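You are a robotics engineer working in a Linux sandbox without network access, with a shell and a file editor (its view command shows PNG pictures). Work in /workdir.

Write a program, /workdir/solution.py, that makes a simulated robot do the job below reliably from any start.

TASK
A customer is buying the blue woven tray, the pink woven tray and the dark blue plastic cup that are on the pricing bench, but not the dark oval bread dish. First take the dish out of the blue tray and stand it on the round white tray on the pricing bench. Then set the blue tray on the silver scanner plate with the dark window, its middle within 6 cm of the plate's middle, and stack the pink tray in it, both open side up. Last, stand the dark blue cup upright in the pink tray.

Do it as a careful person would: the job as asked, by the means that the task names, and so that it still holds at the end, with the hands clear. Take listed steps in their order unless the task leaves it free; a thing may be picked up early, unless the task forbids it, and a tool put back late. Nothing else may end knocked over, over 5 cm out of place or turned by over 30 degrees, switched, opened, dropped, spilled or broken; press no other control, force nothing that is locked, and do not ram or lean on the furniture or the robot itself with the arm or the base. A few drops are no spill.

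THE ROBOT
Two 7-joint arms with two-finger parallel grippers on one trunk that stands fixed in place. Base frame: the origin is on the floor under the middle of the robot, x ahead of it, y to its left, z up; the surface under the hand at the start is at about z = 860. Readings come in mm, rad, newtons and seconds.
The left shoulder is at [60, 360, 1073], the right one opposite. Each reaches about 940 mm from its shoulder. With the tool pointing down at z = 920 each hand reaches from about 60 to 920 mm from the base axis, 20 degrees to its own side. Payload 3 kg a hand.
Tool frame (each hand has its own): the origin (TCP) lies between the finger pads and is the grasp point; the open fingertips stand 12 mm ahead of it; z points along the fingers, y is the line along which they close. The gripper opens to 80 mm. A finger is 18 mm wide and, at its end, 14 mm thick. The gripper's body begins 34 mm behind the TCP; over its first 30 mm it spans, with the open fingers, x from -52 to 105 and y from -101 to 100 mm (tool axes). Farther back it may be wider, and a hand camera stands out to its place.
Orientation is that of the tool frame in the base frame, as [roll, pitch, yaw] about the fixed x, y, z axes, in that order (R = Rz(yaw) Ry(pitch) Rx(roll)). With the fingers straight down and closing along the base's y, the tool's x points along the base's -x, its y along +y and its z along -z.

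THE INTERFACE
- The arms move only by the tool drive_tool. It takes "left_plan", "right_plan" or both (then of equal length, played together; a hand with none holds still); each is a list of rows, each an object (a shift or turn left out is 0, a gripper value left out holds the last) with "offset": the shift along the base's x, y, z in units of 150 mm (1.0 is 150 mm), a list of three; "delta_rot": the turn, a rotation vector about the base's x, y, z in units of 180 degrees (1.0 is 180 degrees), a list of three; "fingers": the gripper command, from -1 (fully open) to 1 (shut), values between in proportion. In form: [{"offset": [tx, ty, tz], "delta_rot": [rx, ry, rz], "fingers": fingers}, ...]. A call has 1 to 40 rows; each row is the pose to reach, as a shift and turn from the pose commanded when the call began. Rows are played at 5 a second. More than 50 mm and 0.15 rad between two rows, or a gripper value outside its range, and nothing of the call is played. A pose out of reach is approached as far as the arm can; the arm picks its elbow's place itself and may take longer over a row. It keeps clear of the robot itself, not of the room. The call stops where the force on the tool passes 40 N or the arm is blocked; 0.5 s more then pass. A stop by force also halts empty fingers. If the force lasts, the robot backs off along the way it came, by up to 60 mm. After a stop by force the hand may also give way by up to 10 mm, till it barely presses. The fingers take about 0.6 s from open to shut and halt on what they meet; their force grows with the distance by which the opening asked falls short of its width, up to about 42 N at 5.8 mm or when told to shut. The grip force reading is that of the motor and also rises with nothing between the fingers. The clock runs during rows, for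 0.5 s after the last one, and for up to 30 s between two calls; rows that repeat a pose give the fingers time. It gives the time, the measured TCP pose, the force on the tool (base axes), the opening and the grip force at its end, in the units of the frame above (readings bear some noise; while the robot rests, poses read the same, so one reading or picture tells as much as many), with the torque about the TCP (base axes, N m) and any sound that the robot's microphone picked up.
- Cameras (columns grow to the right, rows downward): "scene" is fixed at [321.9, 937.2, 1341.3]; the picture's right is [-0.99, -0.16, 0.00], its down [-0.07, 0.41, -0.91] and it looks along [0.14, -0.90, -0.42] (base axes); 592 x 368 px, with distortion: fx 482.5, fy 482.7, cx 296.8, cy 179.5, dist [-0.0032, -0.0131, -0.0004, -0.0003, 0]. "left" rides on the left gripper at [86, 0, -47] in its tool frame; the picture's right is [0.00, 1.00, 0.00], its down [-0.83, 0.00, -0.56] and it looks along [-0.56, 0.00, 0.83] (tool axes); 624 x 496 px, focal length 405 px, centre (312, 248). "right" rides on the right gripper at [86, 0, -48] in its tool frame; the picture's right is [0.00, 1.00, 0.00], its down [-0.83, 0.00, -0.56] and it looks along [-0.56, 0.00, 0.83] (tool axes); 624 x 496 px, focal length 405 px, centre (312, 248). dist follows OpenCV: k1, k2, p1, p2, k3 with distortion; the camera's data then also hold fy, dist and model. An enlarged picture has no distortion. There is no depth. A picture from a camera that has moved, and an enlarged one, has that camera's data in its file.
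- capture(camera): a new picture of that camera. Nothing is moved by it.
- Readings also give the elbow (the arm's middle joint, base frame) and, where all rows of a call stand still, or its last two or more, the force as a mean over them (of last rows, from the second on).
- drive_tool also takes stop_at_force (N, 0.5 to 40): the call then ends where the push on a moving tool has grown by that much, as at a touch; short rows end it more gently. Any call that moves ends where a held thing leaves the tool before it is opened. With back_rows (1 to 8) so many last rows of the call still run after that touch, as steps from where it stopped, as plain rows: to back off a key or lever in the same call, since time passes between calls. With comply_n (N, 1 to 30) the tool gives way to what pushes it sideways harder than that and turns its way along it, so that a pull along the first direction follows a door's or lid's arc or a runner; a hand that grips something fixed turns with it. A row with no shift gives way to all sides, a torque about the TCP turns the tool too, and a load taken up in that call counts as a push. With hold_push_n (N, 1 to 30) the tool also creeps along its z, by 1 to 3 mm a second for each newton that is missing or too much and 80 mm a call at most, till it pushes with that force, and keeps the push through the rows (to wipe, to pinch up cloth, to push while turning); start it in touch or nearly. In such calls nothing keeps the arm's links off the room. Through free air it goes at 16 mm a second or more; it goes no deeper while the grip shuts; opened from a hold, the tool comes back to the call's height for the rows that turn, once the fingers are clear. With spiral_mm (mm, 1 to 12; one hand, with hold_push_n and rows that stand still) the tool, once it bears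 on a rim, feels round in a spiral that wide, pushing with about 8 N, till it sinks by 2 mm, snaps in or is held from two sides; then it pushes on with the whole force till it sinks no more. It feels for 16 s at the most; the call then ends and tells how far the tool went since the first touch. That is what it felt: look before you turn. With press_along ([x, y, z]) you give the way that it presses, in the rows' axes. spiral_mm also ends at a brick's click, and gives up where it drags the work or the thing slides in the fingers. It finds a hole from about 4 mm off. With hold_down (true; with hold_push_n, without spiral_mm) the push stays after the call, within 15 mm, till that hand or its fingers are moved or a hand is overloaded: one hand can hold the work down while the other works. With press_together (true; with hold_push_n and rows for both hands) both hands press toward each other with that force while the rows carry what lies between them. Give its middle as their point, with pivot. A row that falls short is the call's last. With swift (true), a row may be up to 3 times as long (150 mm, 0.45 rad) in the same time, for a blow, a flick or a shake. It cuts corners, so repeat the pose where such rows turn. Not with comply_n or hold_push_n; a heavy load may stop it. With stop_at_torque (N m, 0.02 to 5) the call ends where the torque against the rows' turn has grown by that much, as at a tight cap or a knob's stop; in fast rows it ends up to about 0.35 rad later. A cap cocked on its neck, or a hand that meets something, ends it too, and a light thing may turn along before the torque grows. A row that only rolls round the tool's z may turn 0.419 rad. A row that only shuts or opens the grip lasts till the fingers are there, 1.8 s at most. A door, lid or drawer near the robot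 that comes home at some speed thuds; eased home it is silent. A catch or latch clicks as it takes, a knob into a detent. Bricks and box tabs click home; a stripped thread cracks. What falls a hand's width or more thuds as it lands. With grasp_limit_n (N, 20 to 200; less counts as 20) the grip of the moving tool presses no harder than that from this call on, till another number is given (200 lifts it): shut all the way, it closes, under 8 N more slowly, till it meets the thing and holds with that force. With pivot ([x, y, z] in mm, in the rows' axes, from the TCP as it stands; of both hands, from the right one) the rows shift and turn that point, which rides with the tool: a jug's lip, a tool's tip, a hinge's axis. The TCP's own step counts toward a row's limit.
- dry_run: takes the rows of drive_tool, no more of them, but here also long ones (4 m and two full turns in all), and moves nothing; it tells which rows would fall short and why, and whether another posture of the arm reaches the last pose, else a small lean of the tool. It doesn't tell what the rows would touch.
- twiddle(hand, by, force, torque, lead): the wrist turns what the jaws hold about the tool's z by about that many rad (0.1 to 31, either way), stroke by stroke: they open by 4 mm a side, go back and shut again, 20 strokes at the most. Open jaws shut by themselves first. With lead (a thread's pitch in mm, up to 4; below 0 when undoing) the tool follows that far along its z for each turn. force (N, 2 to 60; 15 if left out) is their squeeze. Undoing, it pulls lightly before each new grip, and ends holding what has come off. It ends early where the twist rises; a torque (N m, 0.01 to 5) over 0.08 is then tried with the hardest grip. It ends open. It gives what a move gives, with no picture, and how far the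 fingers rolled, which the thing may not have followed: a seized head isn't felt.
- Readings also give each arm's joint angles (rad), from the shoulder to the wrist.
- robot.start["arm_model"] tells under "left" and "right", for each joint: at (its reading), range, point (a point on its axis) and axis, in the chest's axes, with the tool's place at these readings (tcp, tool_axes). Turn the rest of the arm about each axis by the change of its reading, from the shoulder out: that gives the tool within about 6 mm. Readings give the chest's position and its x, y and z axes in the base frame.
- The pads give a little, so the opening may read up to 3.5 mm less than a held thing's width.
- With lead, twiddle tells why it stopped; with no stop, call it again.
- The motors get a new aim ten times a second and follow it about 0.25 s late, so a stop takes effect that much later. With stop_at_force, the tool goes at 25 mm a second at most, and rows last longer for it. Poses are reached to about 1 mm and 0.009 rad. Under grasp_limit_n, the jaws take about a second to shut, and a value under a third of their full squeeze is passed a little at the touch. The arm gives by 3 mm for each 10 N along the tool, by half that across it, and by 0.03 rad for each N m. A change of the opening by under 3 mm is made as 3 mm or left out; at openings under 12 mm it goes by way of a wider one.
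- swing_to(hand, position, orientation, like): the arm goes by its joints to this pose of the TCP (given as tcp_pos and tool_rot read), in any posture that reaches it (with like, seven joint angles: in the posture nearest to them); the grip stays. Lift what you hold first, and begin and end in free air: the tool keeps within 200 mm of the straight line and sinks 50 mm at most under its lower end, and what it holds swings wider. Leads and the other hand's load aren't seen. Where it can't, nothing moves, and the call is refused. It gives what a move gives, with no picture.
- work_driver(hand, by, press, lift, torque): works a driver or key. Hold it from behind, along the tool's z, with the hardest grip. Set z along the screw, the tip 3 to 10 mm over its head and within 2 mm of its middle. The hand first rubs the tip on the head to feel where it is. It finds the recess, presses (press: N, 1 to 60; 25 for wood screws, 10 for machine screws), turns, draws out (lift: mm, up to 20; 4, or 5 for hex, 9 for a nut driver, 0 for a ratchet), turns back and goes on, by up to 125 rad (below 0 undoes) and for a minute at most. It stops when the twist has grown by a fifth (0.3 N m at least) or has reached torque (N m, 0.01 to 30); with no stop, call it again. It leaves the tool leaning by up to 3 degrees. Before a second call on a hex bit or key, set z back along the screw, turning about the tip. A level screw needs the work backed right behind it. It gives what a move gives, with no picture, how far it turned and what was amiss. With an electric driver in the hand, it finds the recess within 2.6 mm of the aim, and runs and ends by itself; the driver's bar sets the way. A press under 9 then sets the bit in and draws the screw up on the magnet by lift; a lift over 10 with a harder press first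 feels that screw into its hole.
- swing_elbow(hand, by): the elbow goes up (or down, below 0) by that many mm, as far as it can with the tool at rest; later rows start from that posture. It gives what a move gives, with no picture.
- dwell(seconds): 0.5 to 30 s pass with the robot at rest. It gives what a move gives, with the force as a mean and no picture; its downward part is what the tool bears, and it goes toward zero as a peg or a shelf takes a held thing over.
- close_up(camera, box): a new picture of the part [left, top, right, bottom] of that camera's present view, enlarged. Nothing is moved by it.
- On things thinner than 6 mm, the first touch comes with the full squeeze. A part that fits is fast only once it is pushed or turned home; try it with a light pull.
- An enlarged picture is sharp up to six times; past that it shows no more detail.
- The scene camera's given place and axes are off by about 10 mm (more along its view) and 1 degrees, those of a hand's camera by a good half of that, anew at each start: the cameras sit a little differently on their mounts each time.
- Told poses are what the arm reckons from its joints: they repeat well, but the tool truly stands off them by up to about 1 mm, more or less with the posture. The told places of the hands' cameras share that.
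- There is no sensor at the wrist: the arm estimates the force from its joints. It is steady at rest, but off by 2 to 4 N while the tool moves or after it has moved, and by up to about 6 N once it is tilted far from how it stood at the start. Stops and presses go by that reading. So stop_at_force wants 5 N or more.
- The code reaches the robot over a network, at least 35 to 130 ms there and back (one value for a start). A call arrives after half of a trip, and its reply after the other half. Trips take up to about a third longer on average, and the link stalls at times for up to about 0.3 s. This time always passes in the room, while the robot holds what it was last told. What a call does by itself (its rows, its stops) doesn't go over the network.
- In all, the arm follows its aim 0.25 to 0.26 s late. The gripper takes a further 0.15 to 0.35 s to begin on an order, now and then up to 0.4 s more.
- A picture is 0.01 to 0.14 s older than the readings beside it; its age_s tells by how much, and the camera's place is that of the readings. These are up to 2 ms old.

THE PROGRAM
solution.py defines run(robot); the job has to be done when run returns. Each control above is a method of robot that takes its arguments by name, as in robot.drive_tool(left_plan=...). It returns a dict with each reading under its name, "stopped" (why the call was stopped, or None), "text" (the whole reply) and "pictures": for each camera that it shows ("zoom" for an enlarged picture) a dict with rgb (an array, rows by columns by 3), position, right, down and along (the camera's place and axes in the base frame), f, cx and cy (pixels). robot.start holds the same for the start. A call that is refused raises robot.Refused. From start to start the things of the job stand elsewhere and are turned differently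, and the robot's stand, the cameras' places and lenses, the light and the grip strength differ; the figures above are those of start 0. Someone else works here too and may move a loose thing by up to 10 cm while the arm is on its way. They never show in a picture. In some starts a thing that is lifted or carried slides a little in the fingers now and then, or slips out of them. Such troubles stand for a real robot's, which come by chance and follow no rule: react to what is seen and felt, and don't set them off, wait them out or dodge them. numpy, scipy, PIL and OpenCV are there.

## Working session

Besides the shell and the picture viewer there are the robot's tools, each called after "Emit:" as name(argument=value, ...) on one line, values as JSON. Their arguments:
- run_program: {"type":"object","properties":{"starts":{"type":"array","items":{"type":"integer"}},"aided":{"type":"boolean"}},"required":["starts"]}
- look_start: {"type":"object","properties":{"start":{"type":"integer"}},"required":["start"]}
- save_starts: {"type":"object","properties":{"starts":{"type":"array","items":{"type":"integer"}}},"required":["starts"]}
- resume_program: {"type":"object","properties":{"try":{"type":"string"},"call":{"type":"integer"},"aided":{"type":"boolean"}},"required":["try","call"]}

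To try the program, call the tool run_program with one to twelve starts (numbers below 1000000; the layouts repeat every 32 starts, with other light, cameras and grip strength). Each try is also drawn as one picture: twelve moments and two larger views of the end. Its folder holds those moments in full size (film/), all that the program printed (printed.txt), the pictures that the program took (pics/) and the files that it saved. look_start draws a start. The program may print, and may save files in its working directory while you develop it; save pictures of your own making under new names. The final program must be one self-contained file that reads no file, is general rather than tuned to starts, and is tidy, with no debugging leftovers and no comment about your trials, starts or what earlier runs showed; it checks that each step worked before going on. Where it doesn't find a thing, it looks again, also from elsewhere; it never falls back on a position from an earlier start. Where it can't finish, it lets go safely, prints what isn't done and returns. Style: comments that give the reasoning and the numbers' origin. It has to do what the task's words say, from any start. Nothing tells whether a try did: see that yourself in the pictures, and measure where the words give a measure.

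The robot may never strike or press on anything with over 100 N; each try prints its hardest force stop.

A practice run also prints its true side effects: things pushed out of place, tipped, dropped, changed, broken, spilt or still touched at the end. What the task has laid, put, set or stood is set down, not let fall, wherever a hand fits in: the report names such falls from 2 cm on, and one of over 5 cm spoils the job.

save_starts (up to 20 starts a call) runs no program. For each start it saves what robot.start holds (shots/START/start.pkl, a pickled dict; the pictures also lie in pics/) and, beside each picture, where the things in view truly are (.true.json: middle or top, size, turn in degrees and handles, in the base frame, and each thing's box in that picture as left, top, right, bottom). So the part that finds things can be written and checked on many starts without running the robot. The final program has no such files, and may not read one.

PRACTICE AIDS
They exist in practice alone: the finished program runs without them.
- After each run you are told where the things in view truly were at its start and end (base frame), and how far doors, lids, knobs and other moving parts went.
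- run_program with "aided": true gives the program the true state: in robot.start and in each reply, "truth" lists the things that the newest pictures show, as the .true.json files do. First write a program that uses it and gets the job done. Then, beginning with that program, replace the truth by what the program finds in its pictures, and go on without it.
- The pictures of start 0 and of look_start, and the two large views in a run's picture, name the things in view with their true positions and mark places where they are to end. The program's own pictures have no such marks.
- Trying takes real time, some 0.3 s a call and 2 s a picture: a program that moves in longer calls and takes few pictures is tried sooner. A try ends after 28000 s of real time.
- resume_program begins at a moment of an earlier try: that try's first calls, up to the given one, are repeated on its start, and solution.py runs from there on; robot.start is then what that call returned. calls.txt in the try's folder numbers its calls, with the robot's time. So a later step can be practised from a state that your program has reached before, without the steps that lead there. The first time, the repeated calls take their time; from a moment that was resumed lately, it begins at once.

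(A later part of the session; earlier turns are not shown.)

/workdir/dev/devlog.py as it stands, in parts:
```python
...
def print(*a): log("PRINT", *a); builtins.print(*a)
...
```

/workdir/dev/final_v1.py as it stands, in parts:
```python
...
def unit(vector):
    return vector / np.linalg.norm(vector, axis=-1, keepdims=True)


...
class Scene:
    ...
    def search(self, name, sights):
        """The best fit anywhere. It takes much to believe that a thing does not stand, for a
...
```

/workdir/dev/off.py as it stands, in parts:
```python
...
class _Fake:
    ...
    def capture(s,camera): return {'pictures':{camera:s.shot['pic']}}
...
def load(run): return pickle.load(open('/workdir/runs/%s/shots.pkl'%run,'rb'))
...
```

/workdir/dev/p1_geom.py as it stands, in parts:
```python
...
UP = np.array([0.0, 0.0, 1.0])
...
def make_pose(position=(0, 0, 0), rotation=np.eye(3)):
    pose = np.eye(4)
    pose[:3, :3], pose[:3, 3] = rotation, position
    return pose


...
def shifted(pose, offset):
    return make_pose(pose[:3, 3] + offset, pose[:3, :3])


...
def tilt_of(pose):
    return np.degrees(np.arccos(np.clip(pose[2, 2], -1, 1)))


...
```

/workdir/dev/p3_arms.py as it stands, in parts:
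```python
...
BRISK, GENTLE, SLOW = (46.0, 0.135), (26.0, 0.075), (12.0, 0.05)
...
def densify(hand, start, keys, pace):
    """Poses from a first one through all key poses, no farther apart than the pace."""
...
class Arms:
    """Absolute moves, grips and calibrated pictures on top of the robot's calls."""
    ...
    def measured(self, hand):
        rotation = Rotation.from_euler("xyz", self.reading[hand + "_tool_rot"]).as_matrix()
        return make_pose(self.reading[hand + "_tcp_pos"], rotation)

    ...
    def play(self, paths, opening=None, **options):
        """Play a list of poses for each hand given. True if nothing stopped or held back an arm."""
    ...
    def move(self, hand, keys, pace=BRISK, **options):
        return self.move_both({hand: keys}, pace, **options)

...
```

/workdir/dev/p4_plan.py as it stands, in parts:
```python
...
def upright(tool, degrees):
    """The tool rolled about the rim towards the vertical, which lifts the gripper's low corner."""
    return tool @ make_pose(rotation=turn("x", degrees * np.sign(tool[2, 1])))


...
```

Emit:
resume_program(try="runs/031_start315", call=77)

```text
start 315: the program ran to its end; ended at 117 s after 7 calls; force stops 0; side effects: single tray is still touched; picture: runs/035_start315/film.png
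truly, at the start (base frame, mm): bread dish middle [550.0, -460.0, 898.0], turned 0.0 degrees; round tray middle [435.0, -138.0, 876.0], turned -77.0 degrees; woven tray middle [550.0, -460.0, 891.0], turned -90.0 degrees; scanner plate top [710.0, -150.0, 862.0], turned -90.0 degrees; woven tray middle [670.0, 285.0, 891.0], turned 162.0 degrees; plastic cup middle [295.0, 319.0, 910.0], turned 20.0 degrees; new tray top [670.0, 285.0, 864.0], turned 162.0 degrees; print key middle [863.0, -478.0, 949.0], slid to -0.0 (shut 0.0, open 3.0)
truly, at the end (base frame, mm): bread dish middle [413.0, -137.0, 897.0], turned 90.0 degrees; round tray middle [435.0, -138.0, 876.0], turned -77.0 degrees; woven tray middle [743.0, -166.0, 894.0], turned -173.0 degrees; scanner plate top [710.0, -150.0, 862.0], turned -90.0 degrees; woven tray middle [670.0, 285.0, 891.0], turned 162.0 degrees; plastic cup middle [295.0, 319.0, 910.0], turned 20.0 degrees; new tray top [670.0, 285.0, 864.0], turned 162.0 degrees; clear key middle [975.0, -185.0, 900.0], slid to -0.0 (shut 0.0, open 3.0); price checker switch middle [975.0, -130.0, 900.0], turned to 12.0 degrees (shut -12.0, open 12.0); ticket printer middle [915.0, -440.0, 902.0], turned -90.0 degrees; label roll middle [990.0, -305.0, 890.0], turned -90.0 degrees; barcode scanner trigger middle [956.0, 25.0, 985.0], turned to -0.0 degrees (shut 0.0, open 12.0); barcode scanner middle [990.0, 25.0, 956.0], turned -90.0 degrees; printer lid middle [966.0, -440.0, 958.0], turned to -0.0 degrees (shut 0.0, open 95.0)
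truly, parts that move: print key slides from 0 (shut) to 3 (open) mm: -0 at the start, -0 to -0 on the way, -0 at the end; barcode scanner trigger turns from 0 (shut) to 12 (open) degrees: -0 at the start, -0 to -0 on the way, -0 at the end; price checker switch turns from -12 (shut) to 12 (open) degrees: 12 at the start, 12 to 12 on the way, 12 at the end; clear key slides from 0 (shut) to 3 (open) mm: -0 at the start, -0 to -0 on the way, -0 at the end; printer lid turns from 0 (shut) to 95 (open) degrees: -0 at the start, -0 to -0 on the way, -0 at the end; cleaning cabinet drawer slides from 0 (shut) to 655 (open) mm: 0 at the start, 0 to 0 on the way, 0 at the end
[614.1, -180.8, 948.9] 152.4 [0.7, -0.1, -0.6] [-0.07, 0.45, 0.26] 1.8 [ 516.4 -245.9  932.3] [0.482, 0.166, -0.202] None
[613.9, -180.8, 919.3] 152.4 [0.7, -1.1, -0.8] [0.05, 0.39, 0.3] 1.8 [ 508.2 -183.9  902.7] [0.555, 0.241, -0.279] None
[613.9, -180.6, 917.5] 153.3 [0.7, -1.4, -0.3] [0.07, 0.46, 0.3] 1.8 [ 504.9 -160.5  902.3] [0.572, 0.246, -0.286] None
[613.9, -181.0, 915.5] 154.3 [0.3, 0.4, -0.5] [0.02, 0.17, 0.2] 1.8 [ 515.7 -246.2  902.3] [0.532, 0.246, -0.243] None
[614.7, -180.8, 913.9] 154.6 [0.8, -0.2, 1.9] [-0.03, -0.43, 0.31] 1.8 [ 516.5 -246.   901.3] [0.585, 0.253, -0.283] None
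[614.2, -181.5, 912.5] 155.2 [1.5, -0.4, 3.0] [0.21, -0.58, 0.38] 1.8 [ 516.  -246.9  901. ] [0.574, 0.255, -0.271] None
[614.5, -180.7, 911.7] 156.0 [0.9, -0.3, 4.6] [-0.07, -0.73, -0.06] 2.2 [ 515.9 -245.7  901.6] [0.602, 0.258, -0.288] None
```

```bash
cd /workdir; cp dev/final_v1.py solution.py; for r in 014_start23 025_start124 ; do echo == $r; grep -n -B7 -A12 -m1 -E "op [45]\.[0-9] 4" runs/$r/out.txt | grep -v -E "true $|see#" | cut -c1-190; done
```

```text
== 014_start23
7-  #21 t28.2 r n4 [547.8, -440.1, 990.2] F [1.3, 0.2, -0.6] op 44.0 0.0 
10-  #24 t30.8 r n3 [549.2, -429.4, 953.2] F [0.7, 1.0, 0.0] op 44.0 0.1 
13-  #27 t33.1 r n3 [548.7, -420.8, 922.5] F [1.5, 1.2, 3.2] op 44.0 0.1 
14:  #28 t34.9 r n3 [548.9, -420.0, 925.8] F [0.6, 2.6, 5.9] op 5.5 42.1 
15-  #29 t36.7 r n6 [548.8, -420.9, 953.2] F [0.7, 1.4, -2.7] op 3.0 42.4 
16- grip dish d [-0.4 -0.   0.3] [ 1.4 -0.1 -0.1] centre [ 548.3 -360.5  928.9] y0.1 t1.2 sup 0.99
18-    true dish 550,-361,895 y0 t0
19-  #32 t43.9 r n31 [442.0, -48.7, 979.0] F [-0.7, 0.5, 0.3] op 3.0 41.8 
20- grip dish d [ 1.5 -1.3 -0.6] [-0.6  0.5  0.3] centre [381.  -46.7 952.9] y89.5 t0.9 sup 0.98
22-    true dish 383,-46,918 y90 t1
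23-  #35 t45.5 r n3 [443.7, -49.8, 963.9] F [-2.8, -0.3, -1.7] op 3.0 42.2 
24- final goal (382.0 -48.7 863.0 y89.8 t0.0) put (443.4 -50.2 919.7 y-90.2 t150.8)
25-  #36 t48.1 r n6 [444.3, -50.2, 921.5] F [-1.5, -0.7, 5.4] op 3.0 41.7 
26-  #37 t50.2 r n3 [444.2, -50.0, 921.5] F [-1.8, 0.7, 1.4] op 44.4 0.0 
== 025_start124
```

```bash
cd /workdir/dev; cat > t26.py <<'E'
import glob,re,numpy as np
exec(open('final_v1.py').read())
rows=[]
for d in sorted(glob.glob('/workdir/runs/0[123]*')):
    try: L=open(d+'/out.txt').read().split('\n')
    except: continue
    if int(d.split('/')[-1][:3])<17: continue
    name=None;rd=None
    for i,l in enumerate(L):
        if l.startswith('PLAN'): name=l.split()[1]
        m=re.search(r'round (\d+),(-?\d+)',l)
        if m and l.startswith(' see'): rd=np.array([float(m[1]),float(m[2])])
        m=re.match(r' final goal \((\S+) (\S+) \S+ y(\S+) .*put \((\S+) (\S+) (\S+) y(\S+) t(\S+)\)',l)
        if m and name=='blue':
            g=np.array([float(m[1]),float(m[2])]);p=np.array([float(m[4]),float(m[5])]);t=180-float(m[8])
            out=unit(p-g); c=p+out*(34*np.sin(np.radians(t))+101*np.cos(np.radians(t)))
            z=float(m[6])+34*np.cos(np.radians(t))-101*np.sin(np.radians(t))
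            n=re.search(r'\[(.*?)\] F \[(.*?)\] op (\S+) (\S+)(.*)',L[i+1])
            rows.append((round(t),round(np.linalg.norm(c-rd)),round(z),d.split('/')[-1],n[1].split(',')[2],n[3],n[4],re.findall(r'at (\d+) N',n[5])))
for r in sorted(rows):
    if r[0]<25 or r[1]<150: print(*r)
print(len(rows))
E
python3 t26.py
```

```text
0 52 942 019_start109  911.1 9.6 39.0 []
4 45 935 021_start205  910.3 8.3 29.8 []
12 129 919 017_start31  909.9 5.3 33.6 []
12 130 921 021_start207  911.1 5.5 43.7 []
12 130 921 025_start127  910.7 5.5 32.6 []
16 92 913 024_start219  912.4 4.5 22.0 []
16 93 911 017_start27  912.3 2.8 41.5 ['40']
16 99 911 017_start29  912.9 3.3 26.9 ['46']
16 115 913 025_start125  910.7 4.3 24.1 []
16 116 913 018_start107  911.0 4.4 22.0 []
16 117 913 024_start221  910.4 4.1 37.5 []
21 69 904 025_start120  910.2 2.7 23.5 []
21 69 904 025_start129  911.2 2.5 39.4 []
21 69 904 031_start312  910.5 2.7 39.8 []
21 70 903 017_start24  911.1 2.5 26.7 []
21 70 905 024_start216  910.8 2.9 22.0 []
21 73 904 019_start110  910.9 2.4 40.0 []
21 78 904 019_start104  911.1 2.5 34.5 []
21 79 904 018_start104  910.3 2.5 34.6 []
21 79 904 019_start103  910.9 2.7 23.7 []
21 79 904 020_start112  910.4 2.7 31.4 []
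21 79 904 021_start200  910.9 2.7 27.4 []
21 81 904 019_start108  911.6 2.7 21.7 []
21 83 905 024_start215  916.0 2.4 37.1 []
21 83 906 017_start23  916.2 2.4 42.4 []
21 88 902 017_start28  910.9 2.5 39.6 []
21 89 904 024_start214  911.3 2.6 29.8 []
21 89 904 024_start220  910.9 2.7 37.5 []
21 89 904 025_start124  909.0 2.6 30.6 []
21 90 904 024_start203  910.3 2.5 39.8 []
21 91 904 025_start123  915.3 1.8 26.7 ['40']
21 92 904 019_start102  910.5 2.5 44.3 []
21 93 904 031_start315  911.8 2.2 41.0 ['59']
21 95 904 020_start114  911.0 2.4 42.6 []
21 95 904 021_start210  911.3 2.4 44.6 []
21 96 904 025_start131  911.1 2.6 36.3 []
21 97 904 020_start116  911.0 2.4 37.1 []
21 98 904 021_start203  910.5 2.5 40.3 []
21 98 904 024_start213  910.3 2.8 21.3 []
21 99 904 024_start212  910.6 2.6 34.2 []
21 107 904 025_start128  911.0 2.8 27.9 []
21 119 904 021_start201  910.9 2.5 42.2 []
21 125 904 025_start130  910.7 2.6 38.3 []
21 145 904 018_start105  911.5 3.2 20.9 []
26 75 895 017_start14  910.7 1.9 30.2 []
26 75 895 021_start206  912.4 1.7 43.8 []
26 77 895 018_start101  911.4 1.8 29.2 []
26 85 895 018_start100  912.1 1.9 28.3 []
26 86 895 020_start115  911.1 1.9 29.1 []
26 87 895 021_start211  910.5 1.8 25.2 []
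26 90 895 021_start208  910.2 1.8 25.9 []
26 90 895 025_start121  910.8 1.8 29.9 []
26 91 894 017_start25  910.7 1.7 37.3 []
26 91 895 024_start217  910.5 1.8 41.2 []
26 93 895 021_start204  910.3 1.7 28.2 []
26 93 895 024_start218  911.0 1.9 41.2 []
26 94 895 025_start122  910.5 1.8 21.6 []
26 95 894 017_start26  911.0 1.8 33.9 []
26 96 896 020_start117  925.7 5.0 30.9 []
26 107 895 019_start111  911.0 1.8 31.0 []
26 147 895 021_start202  910.6 1.8 35.0 []
26 149 896 025_start126  914.4 1.9 33.7 []
67
```

```bash
cd /workdir; mk() { cat dev/p1_geom.py dev/p2_vision.py dev/p3_arms.py dev/p4_plan.py dev/p5_job.py > solution.py; cat >> solution.py <<'E'

def run(robot):
    np.set_printoptions(precision=1, suppress=True, linewidth=200)
    arms=Arms(robot); arms.shut['right']=True
    cur=arms.aim['right']
    level=make_pose((614.4,-180.9,910.5),cur[:3,:3]); put=shifted(upright(level,6.6),-2*UP)
    low=shifted(level,6.6*1.7*UP)
    def show(tag):
        r=arms.reading
        print(tag,r['right_tcp_pos'],round(tilt_of(arms.measured('right')),1),r['right_contact_force'],r['right_torque'],r['right_opening'],r['right_joint angles'],(r['stopped'] or '')[:80],[l for l in r['text'].split('\n') if 'sound' in l or 'heard' in l])
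    for tag,dx,dy,pace in [('same',0,0,SLOW),('same',0,0,SLOW),('y+15',0,15,SLOW),('x+15',15,0,SLOW),('same',0,0,SLOW),('creep',0,0,(3,.02)),('creep',0,0,(3,.02))]:
        o=np.array([dx,dy,0.])
        arms.move('right',[shifted(level,60*UP+o)],GENTLE)
        if pace is SLOW: arms.move('right',[shifted(low,o),shifted(put,o)],SLOW,stop_at_force=25)
        else:
            arms.move('right',[shifted(low,o)],SLOW,stop_at_force=25); arms.move('right',[shifted(put,o)],pace,stop_at_force=25)
        show(tag)
        arms.move('right',[shifted(level,60*UP+o)],GENTLE)
E
}; mk
```

```text
(no output)
```

Emit:
resume_program(try="runs/031_start315", call=77)

```text
start 315: the program ran to its end; ended at 152 s after 23 calls; force stops 1, the hardest at 42 N; side effects: single tray is still touched; picture: runs/036_start315/film.png
truly, at the start (base frame, mm): bread dish middle [550.0, -460.0, 898.0], turned 0.0 degrees; round tray middle [435.0, -138.0, 876.0], turned -77.0 degrees; woven tray middle [550.0, -460.0, 891.0], turned -90.0 degrees; scanner plate top [710.0, -150.0, 862.0], turned -90.0 degrees; woven tray middle [670.0, 285.0, 891.0], turned 162.0 degrees; plastic cup middle [295.0, 319.0, 910.0], turned 20.0 degrees; new tray top [670.0, 285.0, 864.0], turned 162.0 degrees; print key middle [863.0, -478.0, 949.0], slid to -0.0 (shut 0.0, open 3.0)
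truly, at the end (base frame, mm): bread dish middle [413.0, -137.0, 897.0], turned 90.0 degrees; round tray middle [435.0, -138.0, 876.0], turned -77.0 degrees; woven tray middle [738.0, -168.0, 950.0], turned -173.0 degrees; scanner plate top [710.0, -150.0, 862.0], turned -90.0 degrees; woven tray middle [670.0, 285.0, 892.0], turned 162.0 degrees; plastic cup middle [295.0, 319.0, 910.0], turned 20.0 degrees; new tray top [670.0, 285.0, 864.0], turned 162.0 degrees; barcode scanner trigger middle [956.0, 25.0, 985.0], turned to -0.0 degrees (shut 0.0, open 12.0); ticket printer middle [915.0, -440.0, 902.0], turned -90.0 degrees; label roll middle [990.0, -305.0, 890.0], turned -90.0 degrees; barcode scanner middle [990.0, 25.0, 956.0], turned -90.0 degrees; printer lid middle [966.0, -440.0, 958.0], turned to -0.0 degrees (shut 0.0, open 95.0)
truly, parts that move: print key slides from 0 (shut) to 3 (open) mm: -0 at the start, -0 to -0 on the way, -0 at the end; clear key slides from 0 (shut) to 3 (open) mm: -0 at the start, -0 to -0 on the way, -0 at the end; price checker switch turns from -12 (shut) to 12 (open) degrees: 12 at the start, 12 to 12 on the way, 12 at the end; barcode scanner trigger turns from 0 (shut) to 12 (open) degrees: -0 at the start, -0 to -0 on the way, -0 at the end; printer lid turns from 0 (shut) to 95 (open) degrees: -0 at the start, -0 to -0 on the way, -0 at the end
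same [616.9, -181.3, 911.8] 155.5 [6.5, 0.4, 1.9] [-0.01, -0.49, 0.22] 2.2 [0.52, 0.258, -0.222, 2.37, -0.176, 0.099, 1.929] stopped in row 9 (right hand): the force on the tool passed its limit at 42 N (t []
same [612.6, -180.4, 910.7] 158.9 [-1.5, -0.8, 7.9] [0.18, -0.84, 0.45] 2.9 [0.639, 0.258, -0.314, 2.354, 0.0, 0.182, 1.798]  []
y+15 [613.4, -164.9, 912.4] 158.9 [-0.8, -0.3, 6.0] [0.61, -0.7, 0.26] 3.2 [0.733, 0.274, -0.375, 2.332, 0.052, 0.195, 1.791]  []
x+15 [627.3, -180.7, 910.5] 158.8 [-0.7, -0.3, 6.3] [-0.5, -0.79, 0.18] 2.9 [0.677, 0.295, -0.354, 2.306, 0.058, 0.197, 1.747]  []
same [612.9, -180.4, 910.7] 158.9 [-1.1, -0.2, 5.8] [-0.35, -0.71, 0.16] 2.9 [0.731, 0.269, -0.396, 2.351, 0.068, 0.185, 1.749]  []
creep [612.7, -180.4, 910.4] 159.0 [-0.9, -1.7, 5.5] [0.32, -0.6, 0.45] 3.2 [0.693, 0.264, -0.361, 2.351, 0.037, 0.185, 1.773]  []
creep [612.6, -180.7, 910.2] 158.9 [0.2, -0.9, 5.5] [0.25, -0.65, 0.31] 2.9 [0.719, 0.267, -0.386, 2.353, 0.066, 0.183, 1.749]  []
```

```bash
cd /workdir; cp dev/final_v1.py solution.py; python3 - <<'E'
import pickle
S,out=pickle.load(open('/workdir/runs/034_start315/probe.pkl','rb'))
print(out[0]['text'][:300])
import glob
s=pickle.load(open(glob.glob('/workdir/shots/*/start.pkl')[0],'rb'))
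print([ (j['range']) for j in s['arm_model']['right']['joints']] if 'joints' in s['arm_model']['right'] else s['arm_model']['right'])
E
```

```text
taken
{'at': [0.09338, -0.16284, 0.06178, 2.07258, 0.01047, 1.23185, 0.15045], 'range': [[-2.86234, 2.86234], [-1.72788, 1.72788], [-2.86234, 2.86234], [0.10472, 3.03687], [-2.86234, 2.86234], [-0.57596, 3.12414], [-3.64774, 2.07694]], 'point': [[60.0, -360.0, 0.0], [60.0, -360.0, 0.0], [9.0, -364.8, 311.8], [89.4, -352.1, 325.2], [474.4, -292.8, 275.2], [474.4, -292.8, 275.2], [561.4, -279.5, 168.2]], 'axis': [[0.0, 0.0, 1.0], [-0.0932, 0.9956, 0.0], [-0.1614, -0.0151, 0.9868], [-0.1537, 0.9881, -0.01], [0.9323, 0.1416, -0.3328], [-0.1502, 0.9887, -0.0001], [-0.0002, -0.0001, -1.0]], 'slides': [False, False, False, False, False, False, False], 'tcp': [561.4, -279.6, 68.2], 'tool_axes': [[-1.0, -0.0003, 0.0002], [-0.0003, 1.0, -0.0001], [-0.0002, -0.0001, -1.0]]}
```

```bash
cd /workdir; cat dev/p1_geom.py dev/p2_vision.py dev/p3_arms.py dev/p4_plan.py dev/p5_job.py > solution.py; cat >> solution.py <<'E'

def run(robot):
    np.set_printoptions(precision=1, suppress=True, linewidth=200)
    arms=Arms(robot); arms.shut['right']=True
    cur=arms.aim['right']
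    level=make_pose((614.4,-180.9,910.5),cur[:3,:3]); put=shifted(upright(level,6.6),-2*UP)
    low=shifted(level,6.6*1.7*UP)
    def show(tag):
        r=arms.reading
        print(tag,r['right_tcp_pos'],round(tilt_of(arms.measured('right')),1),r['right_contact_force'],r['right_torque'],r['right_opening'],r['right_joint angles'],(r['stopped'] or '')[:80],[l for l in r['text'].split('\n') if 'sound' in l or 'heard' in l])
    show('start')
    arms.play({'right':densify('right',cur,[low],SLOW)+densify('right',low,[put,put],(3,.02))},stop_at_force=25)
    show('creep')
E
```

```text
(no output)
```

Emit:
resume_program(try="runs/031_start315", call=77)

```text
start 315: the program ran to its end; ended at 112 s after 1 calls; force stops 0; side effects: single tray is still touched; picture: runs/037_start315/film.png
truly, at the start (base frame, mm): bread dish middle [550.0, -460.0, 898.0], turned 0.0 degrees; round tray middle [435.0, -138.0, 876.0], turned -77.0 degrees; woven tray middle [550.0, -460.0, 891.0], turned -90.0 degrees; scanner plate top [710.0, -150.0, 862.0], turned -90.0 degrees; woven tray middle [670.0, 285.0, 891.0], turned 162.0 degrees; plastic cup middle [295.0, 319.0, 910.0], turned 20.0 degrees; new tray top [670.0, 285.0, 864.0], turned 162.0 degrees; print key middle [863.0, -478.0, 949.0], slid to -0.0 (shut 0.0, open 3.0)
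truly, at the end (base frame, mm): bread dish middle [413.0, -137.0, 897.0], turned 90.0 degrees; round tray middle [435.0, -138.0, 876.0], turned -77.0 degrees; woven tray middle [742.0, -166.0, 894.0], turned -173.0 degrees; scanner plate top [710.0, -150.0, 862.0], turned -90.0 degrees; woven tray middle [670.0, 285.0, 891.0], turned 162.0 degrees; plastic cup middle [295.0, 319.0, 910.0], turned 20.0 degrees; new tray top [670.0, 285.0, 864.0], turned 162.0 degrees; clear key middle [975.0, -185.0, 900.0], slid to -0.0 (shut 0.0, open 3.0); price checker switch middle [975.0, -130.0, 900.0], turned to 12.0 degrees (shut -12.0, open 12.0); ticket printer middle [915.0, -440.0, 902.0], turned -90.0 degrees; label roll middle [990.0, -305.0, 890.0], turned -90.0 degrees; barcode scanner trigger middle [956.0, 25.0, 985.0], turned to -0.0 degrees (shut 0.0, open 12.0); barcode scanner middle [990.0, 25.0, 956.0], turned -90.0 degrees; printer lid middle [966.0, -440.0, 958.0], turned to -0.0 degrees (shut 0.0, open 95.0)
truly, parts that move: print key slides from 0 (shut) to 3 (open) mm: -0 at the start, -0 to -0 on the way, -0 at the end; clear key slides from 0 (shut) to 3 (open) mm: -0 at the start, -0 to -0 on the way, -0 at the end; price checker switch turns from -12 (shut) to 12 (open) degrees: 12 at the start, 12 to 12 on the way, 12 at the end; barcode scanner trigger turns from 0 (shut) to 12 (open) degrees: -0 at the start, -0 to -0 on the way, -0 at the end; printer lid turns from 0 (shut) to 95 (open) degrees: -0 at the start, -0 to -0 on the way, -0 at the end
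start [614.5, -180.9, 985.7] 152.4 [-0.2, -0.3, -0.1] [-0.05, 0.39, 0.19] 1.8 [0.222, 0.084, 0.065, 2.382, -0.372, 0.213, 2.07]  []
creep [614.4, -180.6, 912.6] 157.2 [0.4, -1.7, 7.0] [0.32, -0.67, 0.3] 2.5 [0.6, 0.255, -0.284, 2.365, -0.072, 0.143, 1.859]  []
```

```bash
cd /workdir; cp dev/final_v1.py solution.py; for r in 014_start23 025_start124 020_start117 ; do echo == $r; sed -n '/PLAN blue/,/PLAN pink/p' runs/$r/out.txt | grep -v -E "true $|see#" | cut -c1-170 | sed -n '6,26p'; done
```

```text
== 014_start23
  #52 t74.0 r n3 [549.5, -231.7, 909.1] F [2.6, 1.5, 1.9] op 1.8 42.0 
  #53 t75.4 r n4 [549.4, -231.5, 938.2] F [0.4, 0.8, -5.4] op 1.8 42.0 
 grip blue d [-0.6 -0.4 -0.1] [-0.2 -0.9 -0.3] centre [ 546.6 -359.2  920.1] y-1.0 t0.4 sup 0.96
    true tray 550,-358,883 y0 t1
  #56 t85.9 r n40 [582.9, -34.0, 1045.0] F [4.0, 1.7, -4.0] op 1.8 41.8 
 grip blue d [ 2.2 -3.1  1.3] [1.4 0.9 0.2] centre [ 706.1  -47.2 1023.7] y83.1 t1.4 sup 1.00
    true tray 708,-47,988 y83 t1 | tray 708,-45,988 y84 t1
  #59 t89.0 r n5 [586.1, -35.9, 980.8] F [2.5, 1.9, -4.3] op 1.8 41.9 
 final goal (709.6 -50.3 862.0 y82.8 t0.0) put (586.0 -36.3 908.9 y-97.2 t159.0)
  #60 t92.8 r n9 [585.7, -35.9, 910.9] F [1.9, 1.0, 3.6] op 2.5 42.1 
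  #61 t94.9 r n3 [585.8, -35.8, 911.0] F [3.1, 1.9, -1.3] op 44.4 0.1 
  #62 t96.3 r n4 [554.3, -32.0, 971.3] F [3.4, 1.3, -1.8] op 44.4 0.0 
  #63 t97.9 r n5 [554.4, -32.3, 1120.5] F [3.9, 1.5, -3.1] op 44.4 0.1 
    true tray 711,-49,862 y83 t0
PLAN pink left c3.9 pick (688.0 449.8 908.5 y-13.2 t154.0) goal (709.4 -49.7 867.0 y-97.3 t0.0) put (582.5 -33.4 942.5 y82.7 t160.0) 
== 025_start124
  #92 t140.4 r n3 [549.5, -279.1, 908.4] F [-2.3, -2.4, 1.1] op 1.8 30.8 
  #93 t141.9 r n4 [549.2, -279.1, 938.1] F [-1.2, -2.4, -4.1] op 1.8 31.3 
 grip blue d [-0.3 -0.7  0.4] [ 0.4 -0.6 -0.3] centre [ 548.4 -406.1  919.2] y-0.2 t0.5 sup 0.99
    true tray 550,-407,884 y0 t1
  #96 t145.4 r n6 [523.1, -241.3, 993.7] F [-0.9, -2.6, -1.7] op 4.9 31.2 
 grip blue d [  3.5  -3.6 -22.2] [16.3 -0.2 -0.9] centre [ 539.7 -357.5  918.3] y6.4 t16.3 sup 0.91
    true tray 540,-362,850 y7 t18
  #99 t148.5 r n8 [549.8, -279.3, 938.0] F [-1.6, -1.3, -2.1] op 4.9 30.6 
  #100 t150.5 r n4 [550.3, -275.9, 923.0] F [-1.3, -1.8, 4.9] op 5.2 31.6 stopped in row 4 (right hand): the force on the tool changed by as much as was asked; the comman
  #101 t152.5 r n3 [550.3, -275.9, 923.0] F [-0.9, -1.6, -0.6] op 43.9 0.0 
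  #102 t153.9 r n4 [549.6, -245.2, 984.2] F [-1.3, -2.3, -1.3] op 43.9 0.0 
  #103 t155.3 r n4 [549.3, -244.8, 1118.7] F [-1.9, -2.4, -2.4] op 43.9 0.0 
PRINT Setback: the blue tray has slid down and hangs from its lip.
    true tray 551,-413,860 y0 t0
PLAN blue right c1.6 pick (550.2 -539.5 908.5 y180.0 t154.0) goal (709.5 -99.1 862.0 y-83.1 t0.0) put (582.5 -114.5 908.5 y96.9 t159.0) 
  #108 t166.7 r n10 [550.2, -570.4, 1118.5] F [-1.1, 1.0, -1.1] op 80.1 0.1 
  #109 t168.3 r n5 [550.5, -571.1, 969.7] F [-0.8, 0.2, -2.2] op 43.9 0.1 
  #112 t170.7 r n3 [550.4, -556.4, 939.5] F [-0.3, 0.3, -0.4] op 43.9 0.0 
  #115 t173.3 r n3 [550.0, -541.1, 906.9] F [-1.8, -0.9, -1.4] op 43.9 0.0 
  #116 t174.9 r n3 [550.1, -541.1, 907.3] F [-1.1, 0.1, -1.1] op 1.8 31.2 
  #117 t176.3 r n4 [549.6, -540.7, 937.0] F [-0.3, -0.6, -4.5] op 1.8 31.3 
== 020_start117
  #59 t75.8 r n3 [600.6, -331.1, 909.5] F [1.3, -0.7, 0.5] op 1.8 31.3 
  #60 t77.3 r n4 [600.7, -330.8, 938.2] F [-0.9, -2.5, -5.3] op 1.8 31.6 
 grip blue d [-0.7 -0.3 -0.1] [ 0.3 -1.1 -0.6] centre [ 598.4 -458.5  919.6] y179.4 t0.7 sup 1.00
    true tray 600,-459,883 y0 t1
  #63 t80.7 r n6 [574.2, -294.0, 982.3] F [0.2, -0.9, -4.1] op 1.8 30.9 
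  #64 t82.3 r n5 [541.3, -249.8, 1010.6] F [0.1, -1.2, -6.2] op 1.8 30.6 
  #65 t83.8 r n5 [515.6, -212.5, 1015.1] F [0.9, 0.4, -5.2] op 1.8 30.6 
  #66 t85.4 r n5 [500.0, -182.7, 1019.0] F [1.7, -0.6, -5.7] op 1.8 31.9 
  #67 t87.0 r n5 [496.8, -161.5, 1019.5] F [0.9, 0.6, -4.1] op 1.8 31.3 
  #68 t88.5 r n5 [507.4, -149.1, 1019.1] F [-0.8, 0.5, -4.6] op 1.8 30.8 
  #69 t90.1 r n5 [530.1, -143.2, 1019.1] F [-2.0, 0.0, -3.9] op 1.8 30.6 
  #70 t91.6 r n5 [564.8, -143.6, 1019.5] F [-2.6, 0.9, -3.8] op 1.8 31.0 
  #71 t93.4 r n6 [608.2, -146.5, 1045.4] F [-2.0, -0.6, -3.4] op 1.8 30.5 
  #72 t94.5 r n3 [632.5, -149.1, 1040.4] F [-2.7, 0.1, -3.4] op 1.8 30.8 
 grip blue d [ 0.  -1.   0.7] [1.  0.7 0.3] centre [ 758.7 -148.8 1019.8] y-89.7 t1.4 sup 0.99
    true tray 760,-149,984 y90 t1 | tray 760,-149,984 y91 t1
  #75 t98.0 r n7 [633.3, -148.4, 926.0] F [-2.4, 1.6, 2.9] op 5.0 30.8 
 grip blue d [-0.6  2.2 -2.5] [ 2.4  0.7 -0.3] centre [ 762.2 -149.1  902.1] y-89.9 t2.2 sup 0.85
    true tray 771,-153,862 y90 t0
  #78 t100.7 r n3 [630.3, -148.3, 926.5] F [1.3, -0.1, -2.8] op 5.0 31.3 
 final goal (759.5 -149.5 862.0 y-89.9 t0.0) put (629.9 -148.4 909.7 y-89.5 t154.0)
```

```bash
cd /workdir; cat dev/p1_geom.py dev/p2_vision.py dev/p3_arms.py dev/p4_plan.py dev/p5_job.py > solution.py; cat >> solution.py <<'E'

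def run(robot):
    np.set_printoptions(precision=1, suppress=True, linewidth=200)
    arms=Arms(robot); arms.shut['right']=True
    cur=arms.aim['right']
    def show(tag):
        r=arms.reading
        t=[(t['centre'],t['yaw'],t['tilt']) for t in robot.capture(camera='scene')['truth'] if t['name']=='woven tray' and t['centre'][1]<100]
        print(tag,r['right_tcp_pos'],round(tilt_of(arms.measured('right')),1),r['right_contact_force'],r['right_torque'],r['right_opening'],t,(r['stopped'] or '')[:80])
    show('start')
    for dz in (20,40,70,100):
        arms.move('right',[shifted(cur,dz*UP)],SLOW); show(dz)
    top=arms.aim['right']
    for dy in (-60,-120,-180):
        arms.move('right',[shifted(top,np.array([dy/3,dy,0]))],GENTLE); show(dy)
    top=arms.aim['right']
    for d in (-10,-20):
        arms.move('right',[upright(top,d)],SLOW); show(('lean',d))
    arms.move('right',[top],SLOW); show('back')
    for z in (1020,980,950,925):
        arms.move('right',[shifted(top,(z-top[2,3])*UP)],SLOW,stop_at_force=25); show(z)
E
```

```text
(no output)
```

Emit:
resume_program(try="runs/030_start312", call=67, aided=true)

```text
start 312: the program ran to its end; ended at 120 s after 29 calls; force stops 0; side effects: single tray is still touched; picture: runs/038_start312/film.png
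truly, at the start (base frame, mm): bread dish middle [600.0, -410.0, 898.0], turned 0.0 degrees; round tray middle [506.0, -112.0, 876.0], turned 10.0 degrees; woven tray middle [600.0, -410.0, 891.0], turned -90.0 degrees; scanner plate top [760.0, -100.0, 862.0], turned -90.0 degrees; woven tray middle [717.0, 355.0, 891.0], turned 57.0 degrees; plastic cup middle [401.0, 103.0, 910.0], turned 98.0 degrees; new tray top [717.0, 355.0, 864.0], turned 57.0 degrees; promotion sticker middle [642.0, -595.0, 861.0], turned -94.0 degrees; backing card middle [640.0, -630.0, 860.0], turned -94.0 degrees; promotion sticker middle [638.0, -665.0, 861.0], turned -94.0 degrees
truly, at the end (base frame, mm): bread dish middle [467.0, -86.0, 901.0], turned 88.0 degrees; round tray middle [489.0, -96.0, 876.0], turned 16.0 degrees; woven tray middle [628.0, -359.0, 900.0], turned -142.0 degrees; scanner plate top [760.0, -100.0, 862.0], turned -90.0 degrees; woven tray middle [717.0, 355.0, 891.0], turned 57.0 degrees; plastic cup middle [401.0, 103.0, 910.0], turned 98.0 degrees; new tray top [717.0, 355.0, 864.0], turned 57.0 degrees; promotion sticker middle [642.0, -595.0, 861.0], turned -94.0 degrees; backing card middle [640.0, -630.0, 860.0], turned -94.0 degrees; delivery docket middle [800.0, -630.0, 860.0], turned -86.0 degrees; print key middle [913.0, -428.0, 949.0], slid to -0.0 (shut 0.0, open 3.0); ticket printer middle [965.0, -390.0, 902.0], turned -90.0 degrees
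truly, parts that move: print key slides from 0 (shut) to 3 (open) mm: -0 at the start, -0 to -0 on the way, -0 at the end
start [582.7, -267.8, 1037.9] 153.6 [0.7, 0.8, -1.5] [-0.09, 0.15, 0.08] 5.1 [([664.0, -194.0, 947.0], -141.0, 27)] 
20 [582.5, -267.8, 1058.0] 153.7 [0.7, -0.5, -1.5] [-0.04, 0.3, 0.11] 5.1 [([662.0, -195.0, 963.0], -140.0, 29)] 
40 [582.5, -267.8, 1078.0] 153.7 [-0.1, 1.8, -2.3] [-0.11, 0.19, 0.02] 5.1 [([662.0, -195.0, 983.0], -140.0, 29)] 
70 [582.5, -268.1, 1107.8] 153.7 [-0.4, 0.2, -3.2] [0.07, 0.04, -0.1] 5.1 [([662.0, -196.0, 1013.0], -140.0, 29)] 
100 [582.4, -268.0, 1138.2] 153.7 [0.4, 1.0, -1.4] [0.01, 0.21, 0.05] 5.1 [([661.0, -196.0, 1043.0], -140.0, 29)] 
-60 [562.2, -328.0, 1138.4] 153.4 [-2.1, 0.0, -0.8] [-0.01, 0.16, -0.03] 5.1 [([642.0, -256.0, 1044.0], -140.0, 29)] 
-120 [542.5, -387.9, 1138.5] 153.5 [0.8, 0.3, -2.3] [0.11, 0.29, 0.06] 5.1 [([622.0, -316.0, 1044.0], -140.0, 29)] 
-180 [523.1, -447.7, 1138.4] 153.5 [0.7, 3.0, -2.9] [-0.14, 0.27, 0.07] 5.1 [([602.0, -376.0, 1044.0], -140.0, 29)] 
('lean', -10) [522.8, -448.6, 1138.1] 143.5 [0.7, 0.2, -3.6] [0.09, 0.28, 0.06] 5.1 [([613.0, -368.0, 1062.0], -140.0, 19)] 
('lean', -20) [522.4, -447.9, 1138.2] 133.6 [1.0, 2.1, -4.0] [0.05, 0.21, -0.06] 5.1 [([622.0, -360.0, 1083.0], -140.0, 10)] 
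back [522.1, -448.4, 1137.9] 153.2 [1.1, 0.8, -2.7] [0.03, 0.31, 0.11] 5.1 [([601.0, -376.0, 1042.0], -140.0, 29)] 
1020 [522.8, -448.3, 1020.8] 153.1 [0.6, 1.0, -1.7] [0.19, 0.01, -0.01] 5.1 [([609.0, -369.0, 938.0], -140.0, 22)] 
980 [522.9, -447.9, 980.5] 153.5 [-0.8, -0.6, -1.6] [0.29, -0.15, 0.04] 5.1 [([619.0, -365.0, 916.0], -141.0, 14)] 
950 [522.6, -447.8, 950.3] 153.6 [1.3, 0.6, 0.5] [0.27, 0.15, 0.1] 5.1 [([625.0, -361.0, 903.0], -142.0, 6)] 
925 [522.3, -448.8, 928.1] 153.1 [-0.2, -1.0, 4.9] [0.39, -0.1, -0.01] 5.1 [([628.0, -359.0, 900.0], -142.0, 3)]
```

```bash
cd /workdir; cp dev/final_v1.py solution.py; r=014_start23; sed -n '/PLAN pink/,/PLAN cup/p' runs/$r/out.txt | grep -v -E "true $|see#" | cut -c1-170 | sed -n '7,16p'; grep -n "" runs/030_start312/calls.txt | sed -n 1,3p; head -c 600 runs/030_start312/calls.txt
```

```text
  #76 t117.8 l n3 [690.1, 450.0, 908.6] F [-0.1, 1.1, 0.8] op 1.8 41.7 
  #77 t119.2 l n4 [689.8, 450.2, 939.3] F [-0.4, 0.6, -2.0] op 1.8 42.1 
 grip pink d [-0.2  0.9  1.9] [-1.1  0.2  0. ] centre [661.1 327.5 920.7] y166.8 t0.9 sup 1.00
    true tray 659,327,885 y167 t1
  #80 t125.1 l n22 [571.7, 206.6, 1043.9] F [-0.8, -0.3, 0.0] op 4.8 42.2 
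  #81 t128.2 l n22 [570.2, 61.6, 1050.8] F [-2.9, 2.2, 2.8] op 4.9 42.1 stopped in row 13 (left hand): the force on the tool passed its limit at 46 N (the readings are fr
  #82 t132.3 l n36 [588.3, 273.8, 1042.4] F [-0.8, -0.8, -0.6] op 0.0 32.8 stopped in row 18 (left hand): the held thing left the tool; the commanded pose is now the meas
  #83 t138.4 l n13 [588.1, 274.9, 912.1] F [-0.9, 0.2, 9.6] op 0.0 31.9 
  #84 t140.9 l n3 [588.1, 275.3, 913.9] F [0.7, -1.4, 4.0] op 44.0 0.1 
  #85 t142.3 l n4 [564.6, 294.9, 971.4] F [-0.2, -1.0, -0.4] op 44.3 0.0 
1:1 2.2 s drive_tool
2:2 2.3 s capture
3:3 2.4 s capture
1 2.2 s drive_tool
2 2.3 s capture
3 2.4 s capture
4 5.8 s drive_tool
5 5.8 s capture
6 8.8 s drive_tool
7 8.9 s capture
8 11.8 s drive_tool
9 11.9 s capture
10 14.6 s drive_tool
11 14.6 s capture
12 17.6 s drive_tool
13 17.7 s capture
14 20.1 s drive_tool
15 20.1 s capture
16 21.2 s drive_tool
17 21.3 s capture
18 21.4 s capture
19 23.7 s dry_run
20 26.1 s drive_tool
21 28.0 s drive_tool
22 28.1 s capture
23 28.2 s capture
24 30.5 s drive_tool
25 30.6 s capture
26 30.7 s capture
27 32.7 s drive_tool
28 34.5 s drive_tool
29 36.3 s drive_tool
30 36.3 s capture
31 36.4 s capture
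32 38.4 s drive_
```

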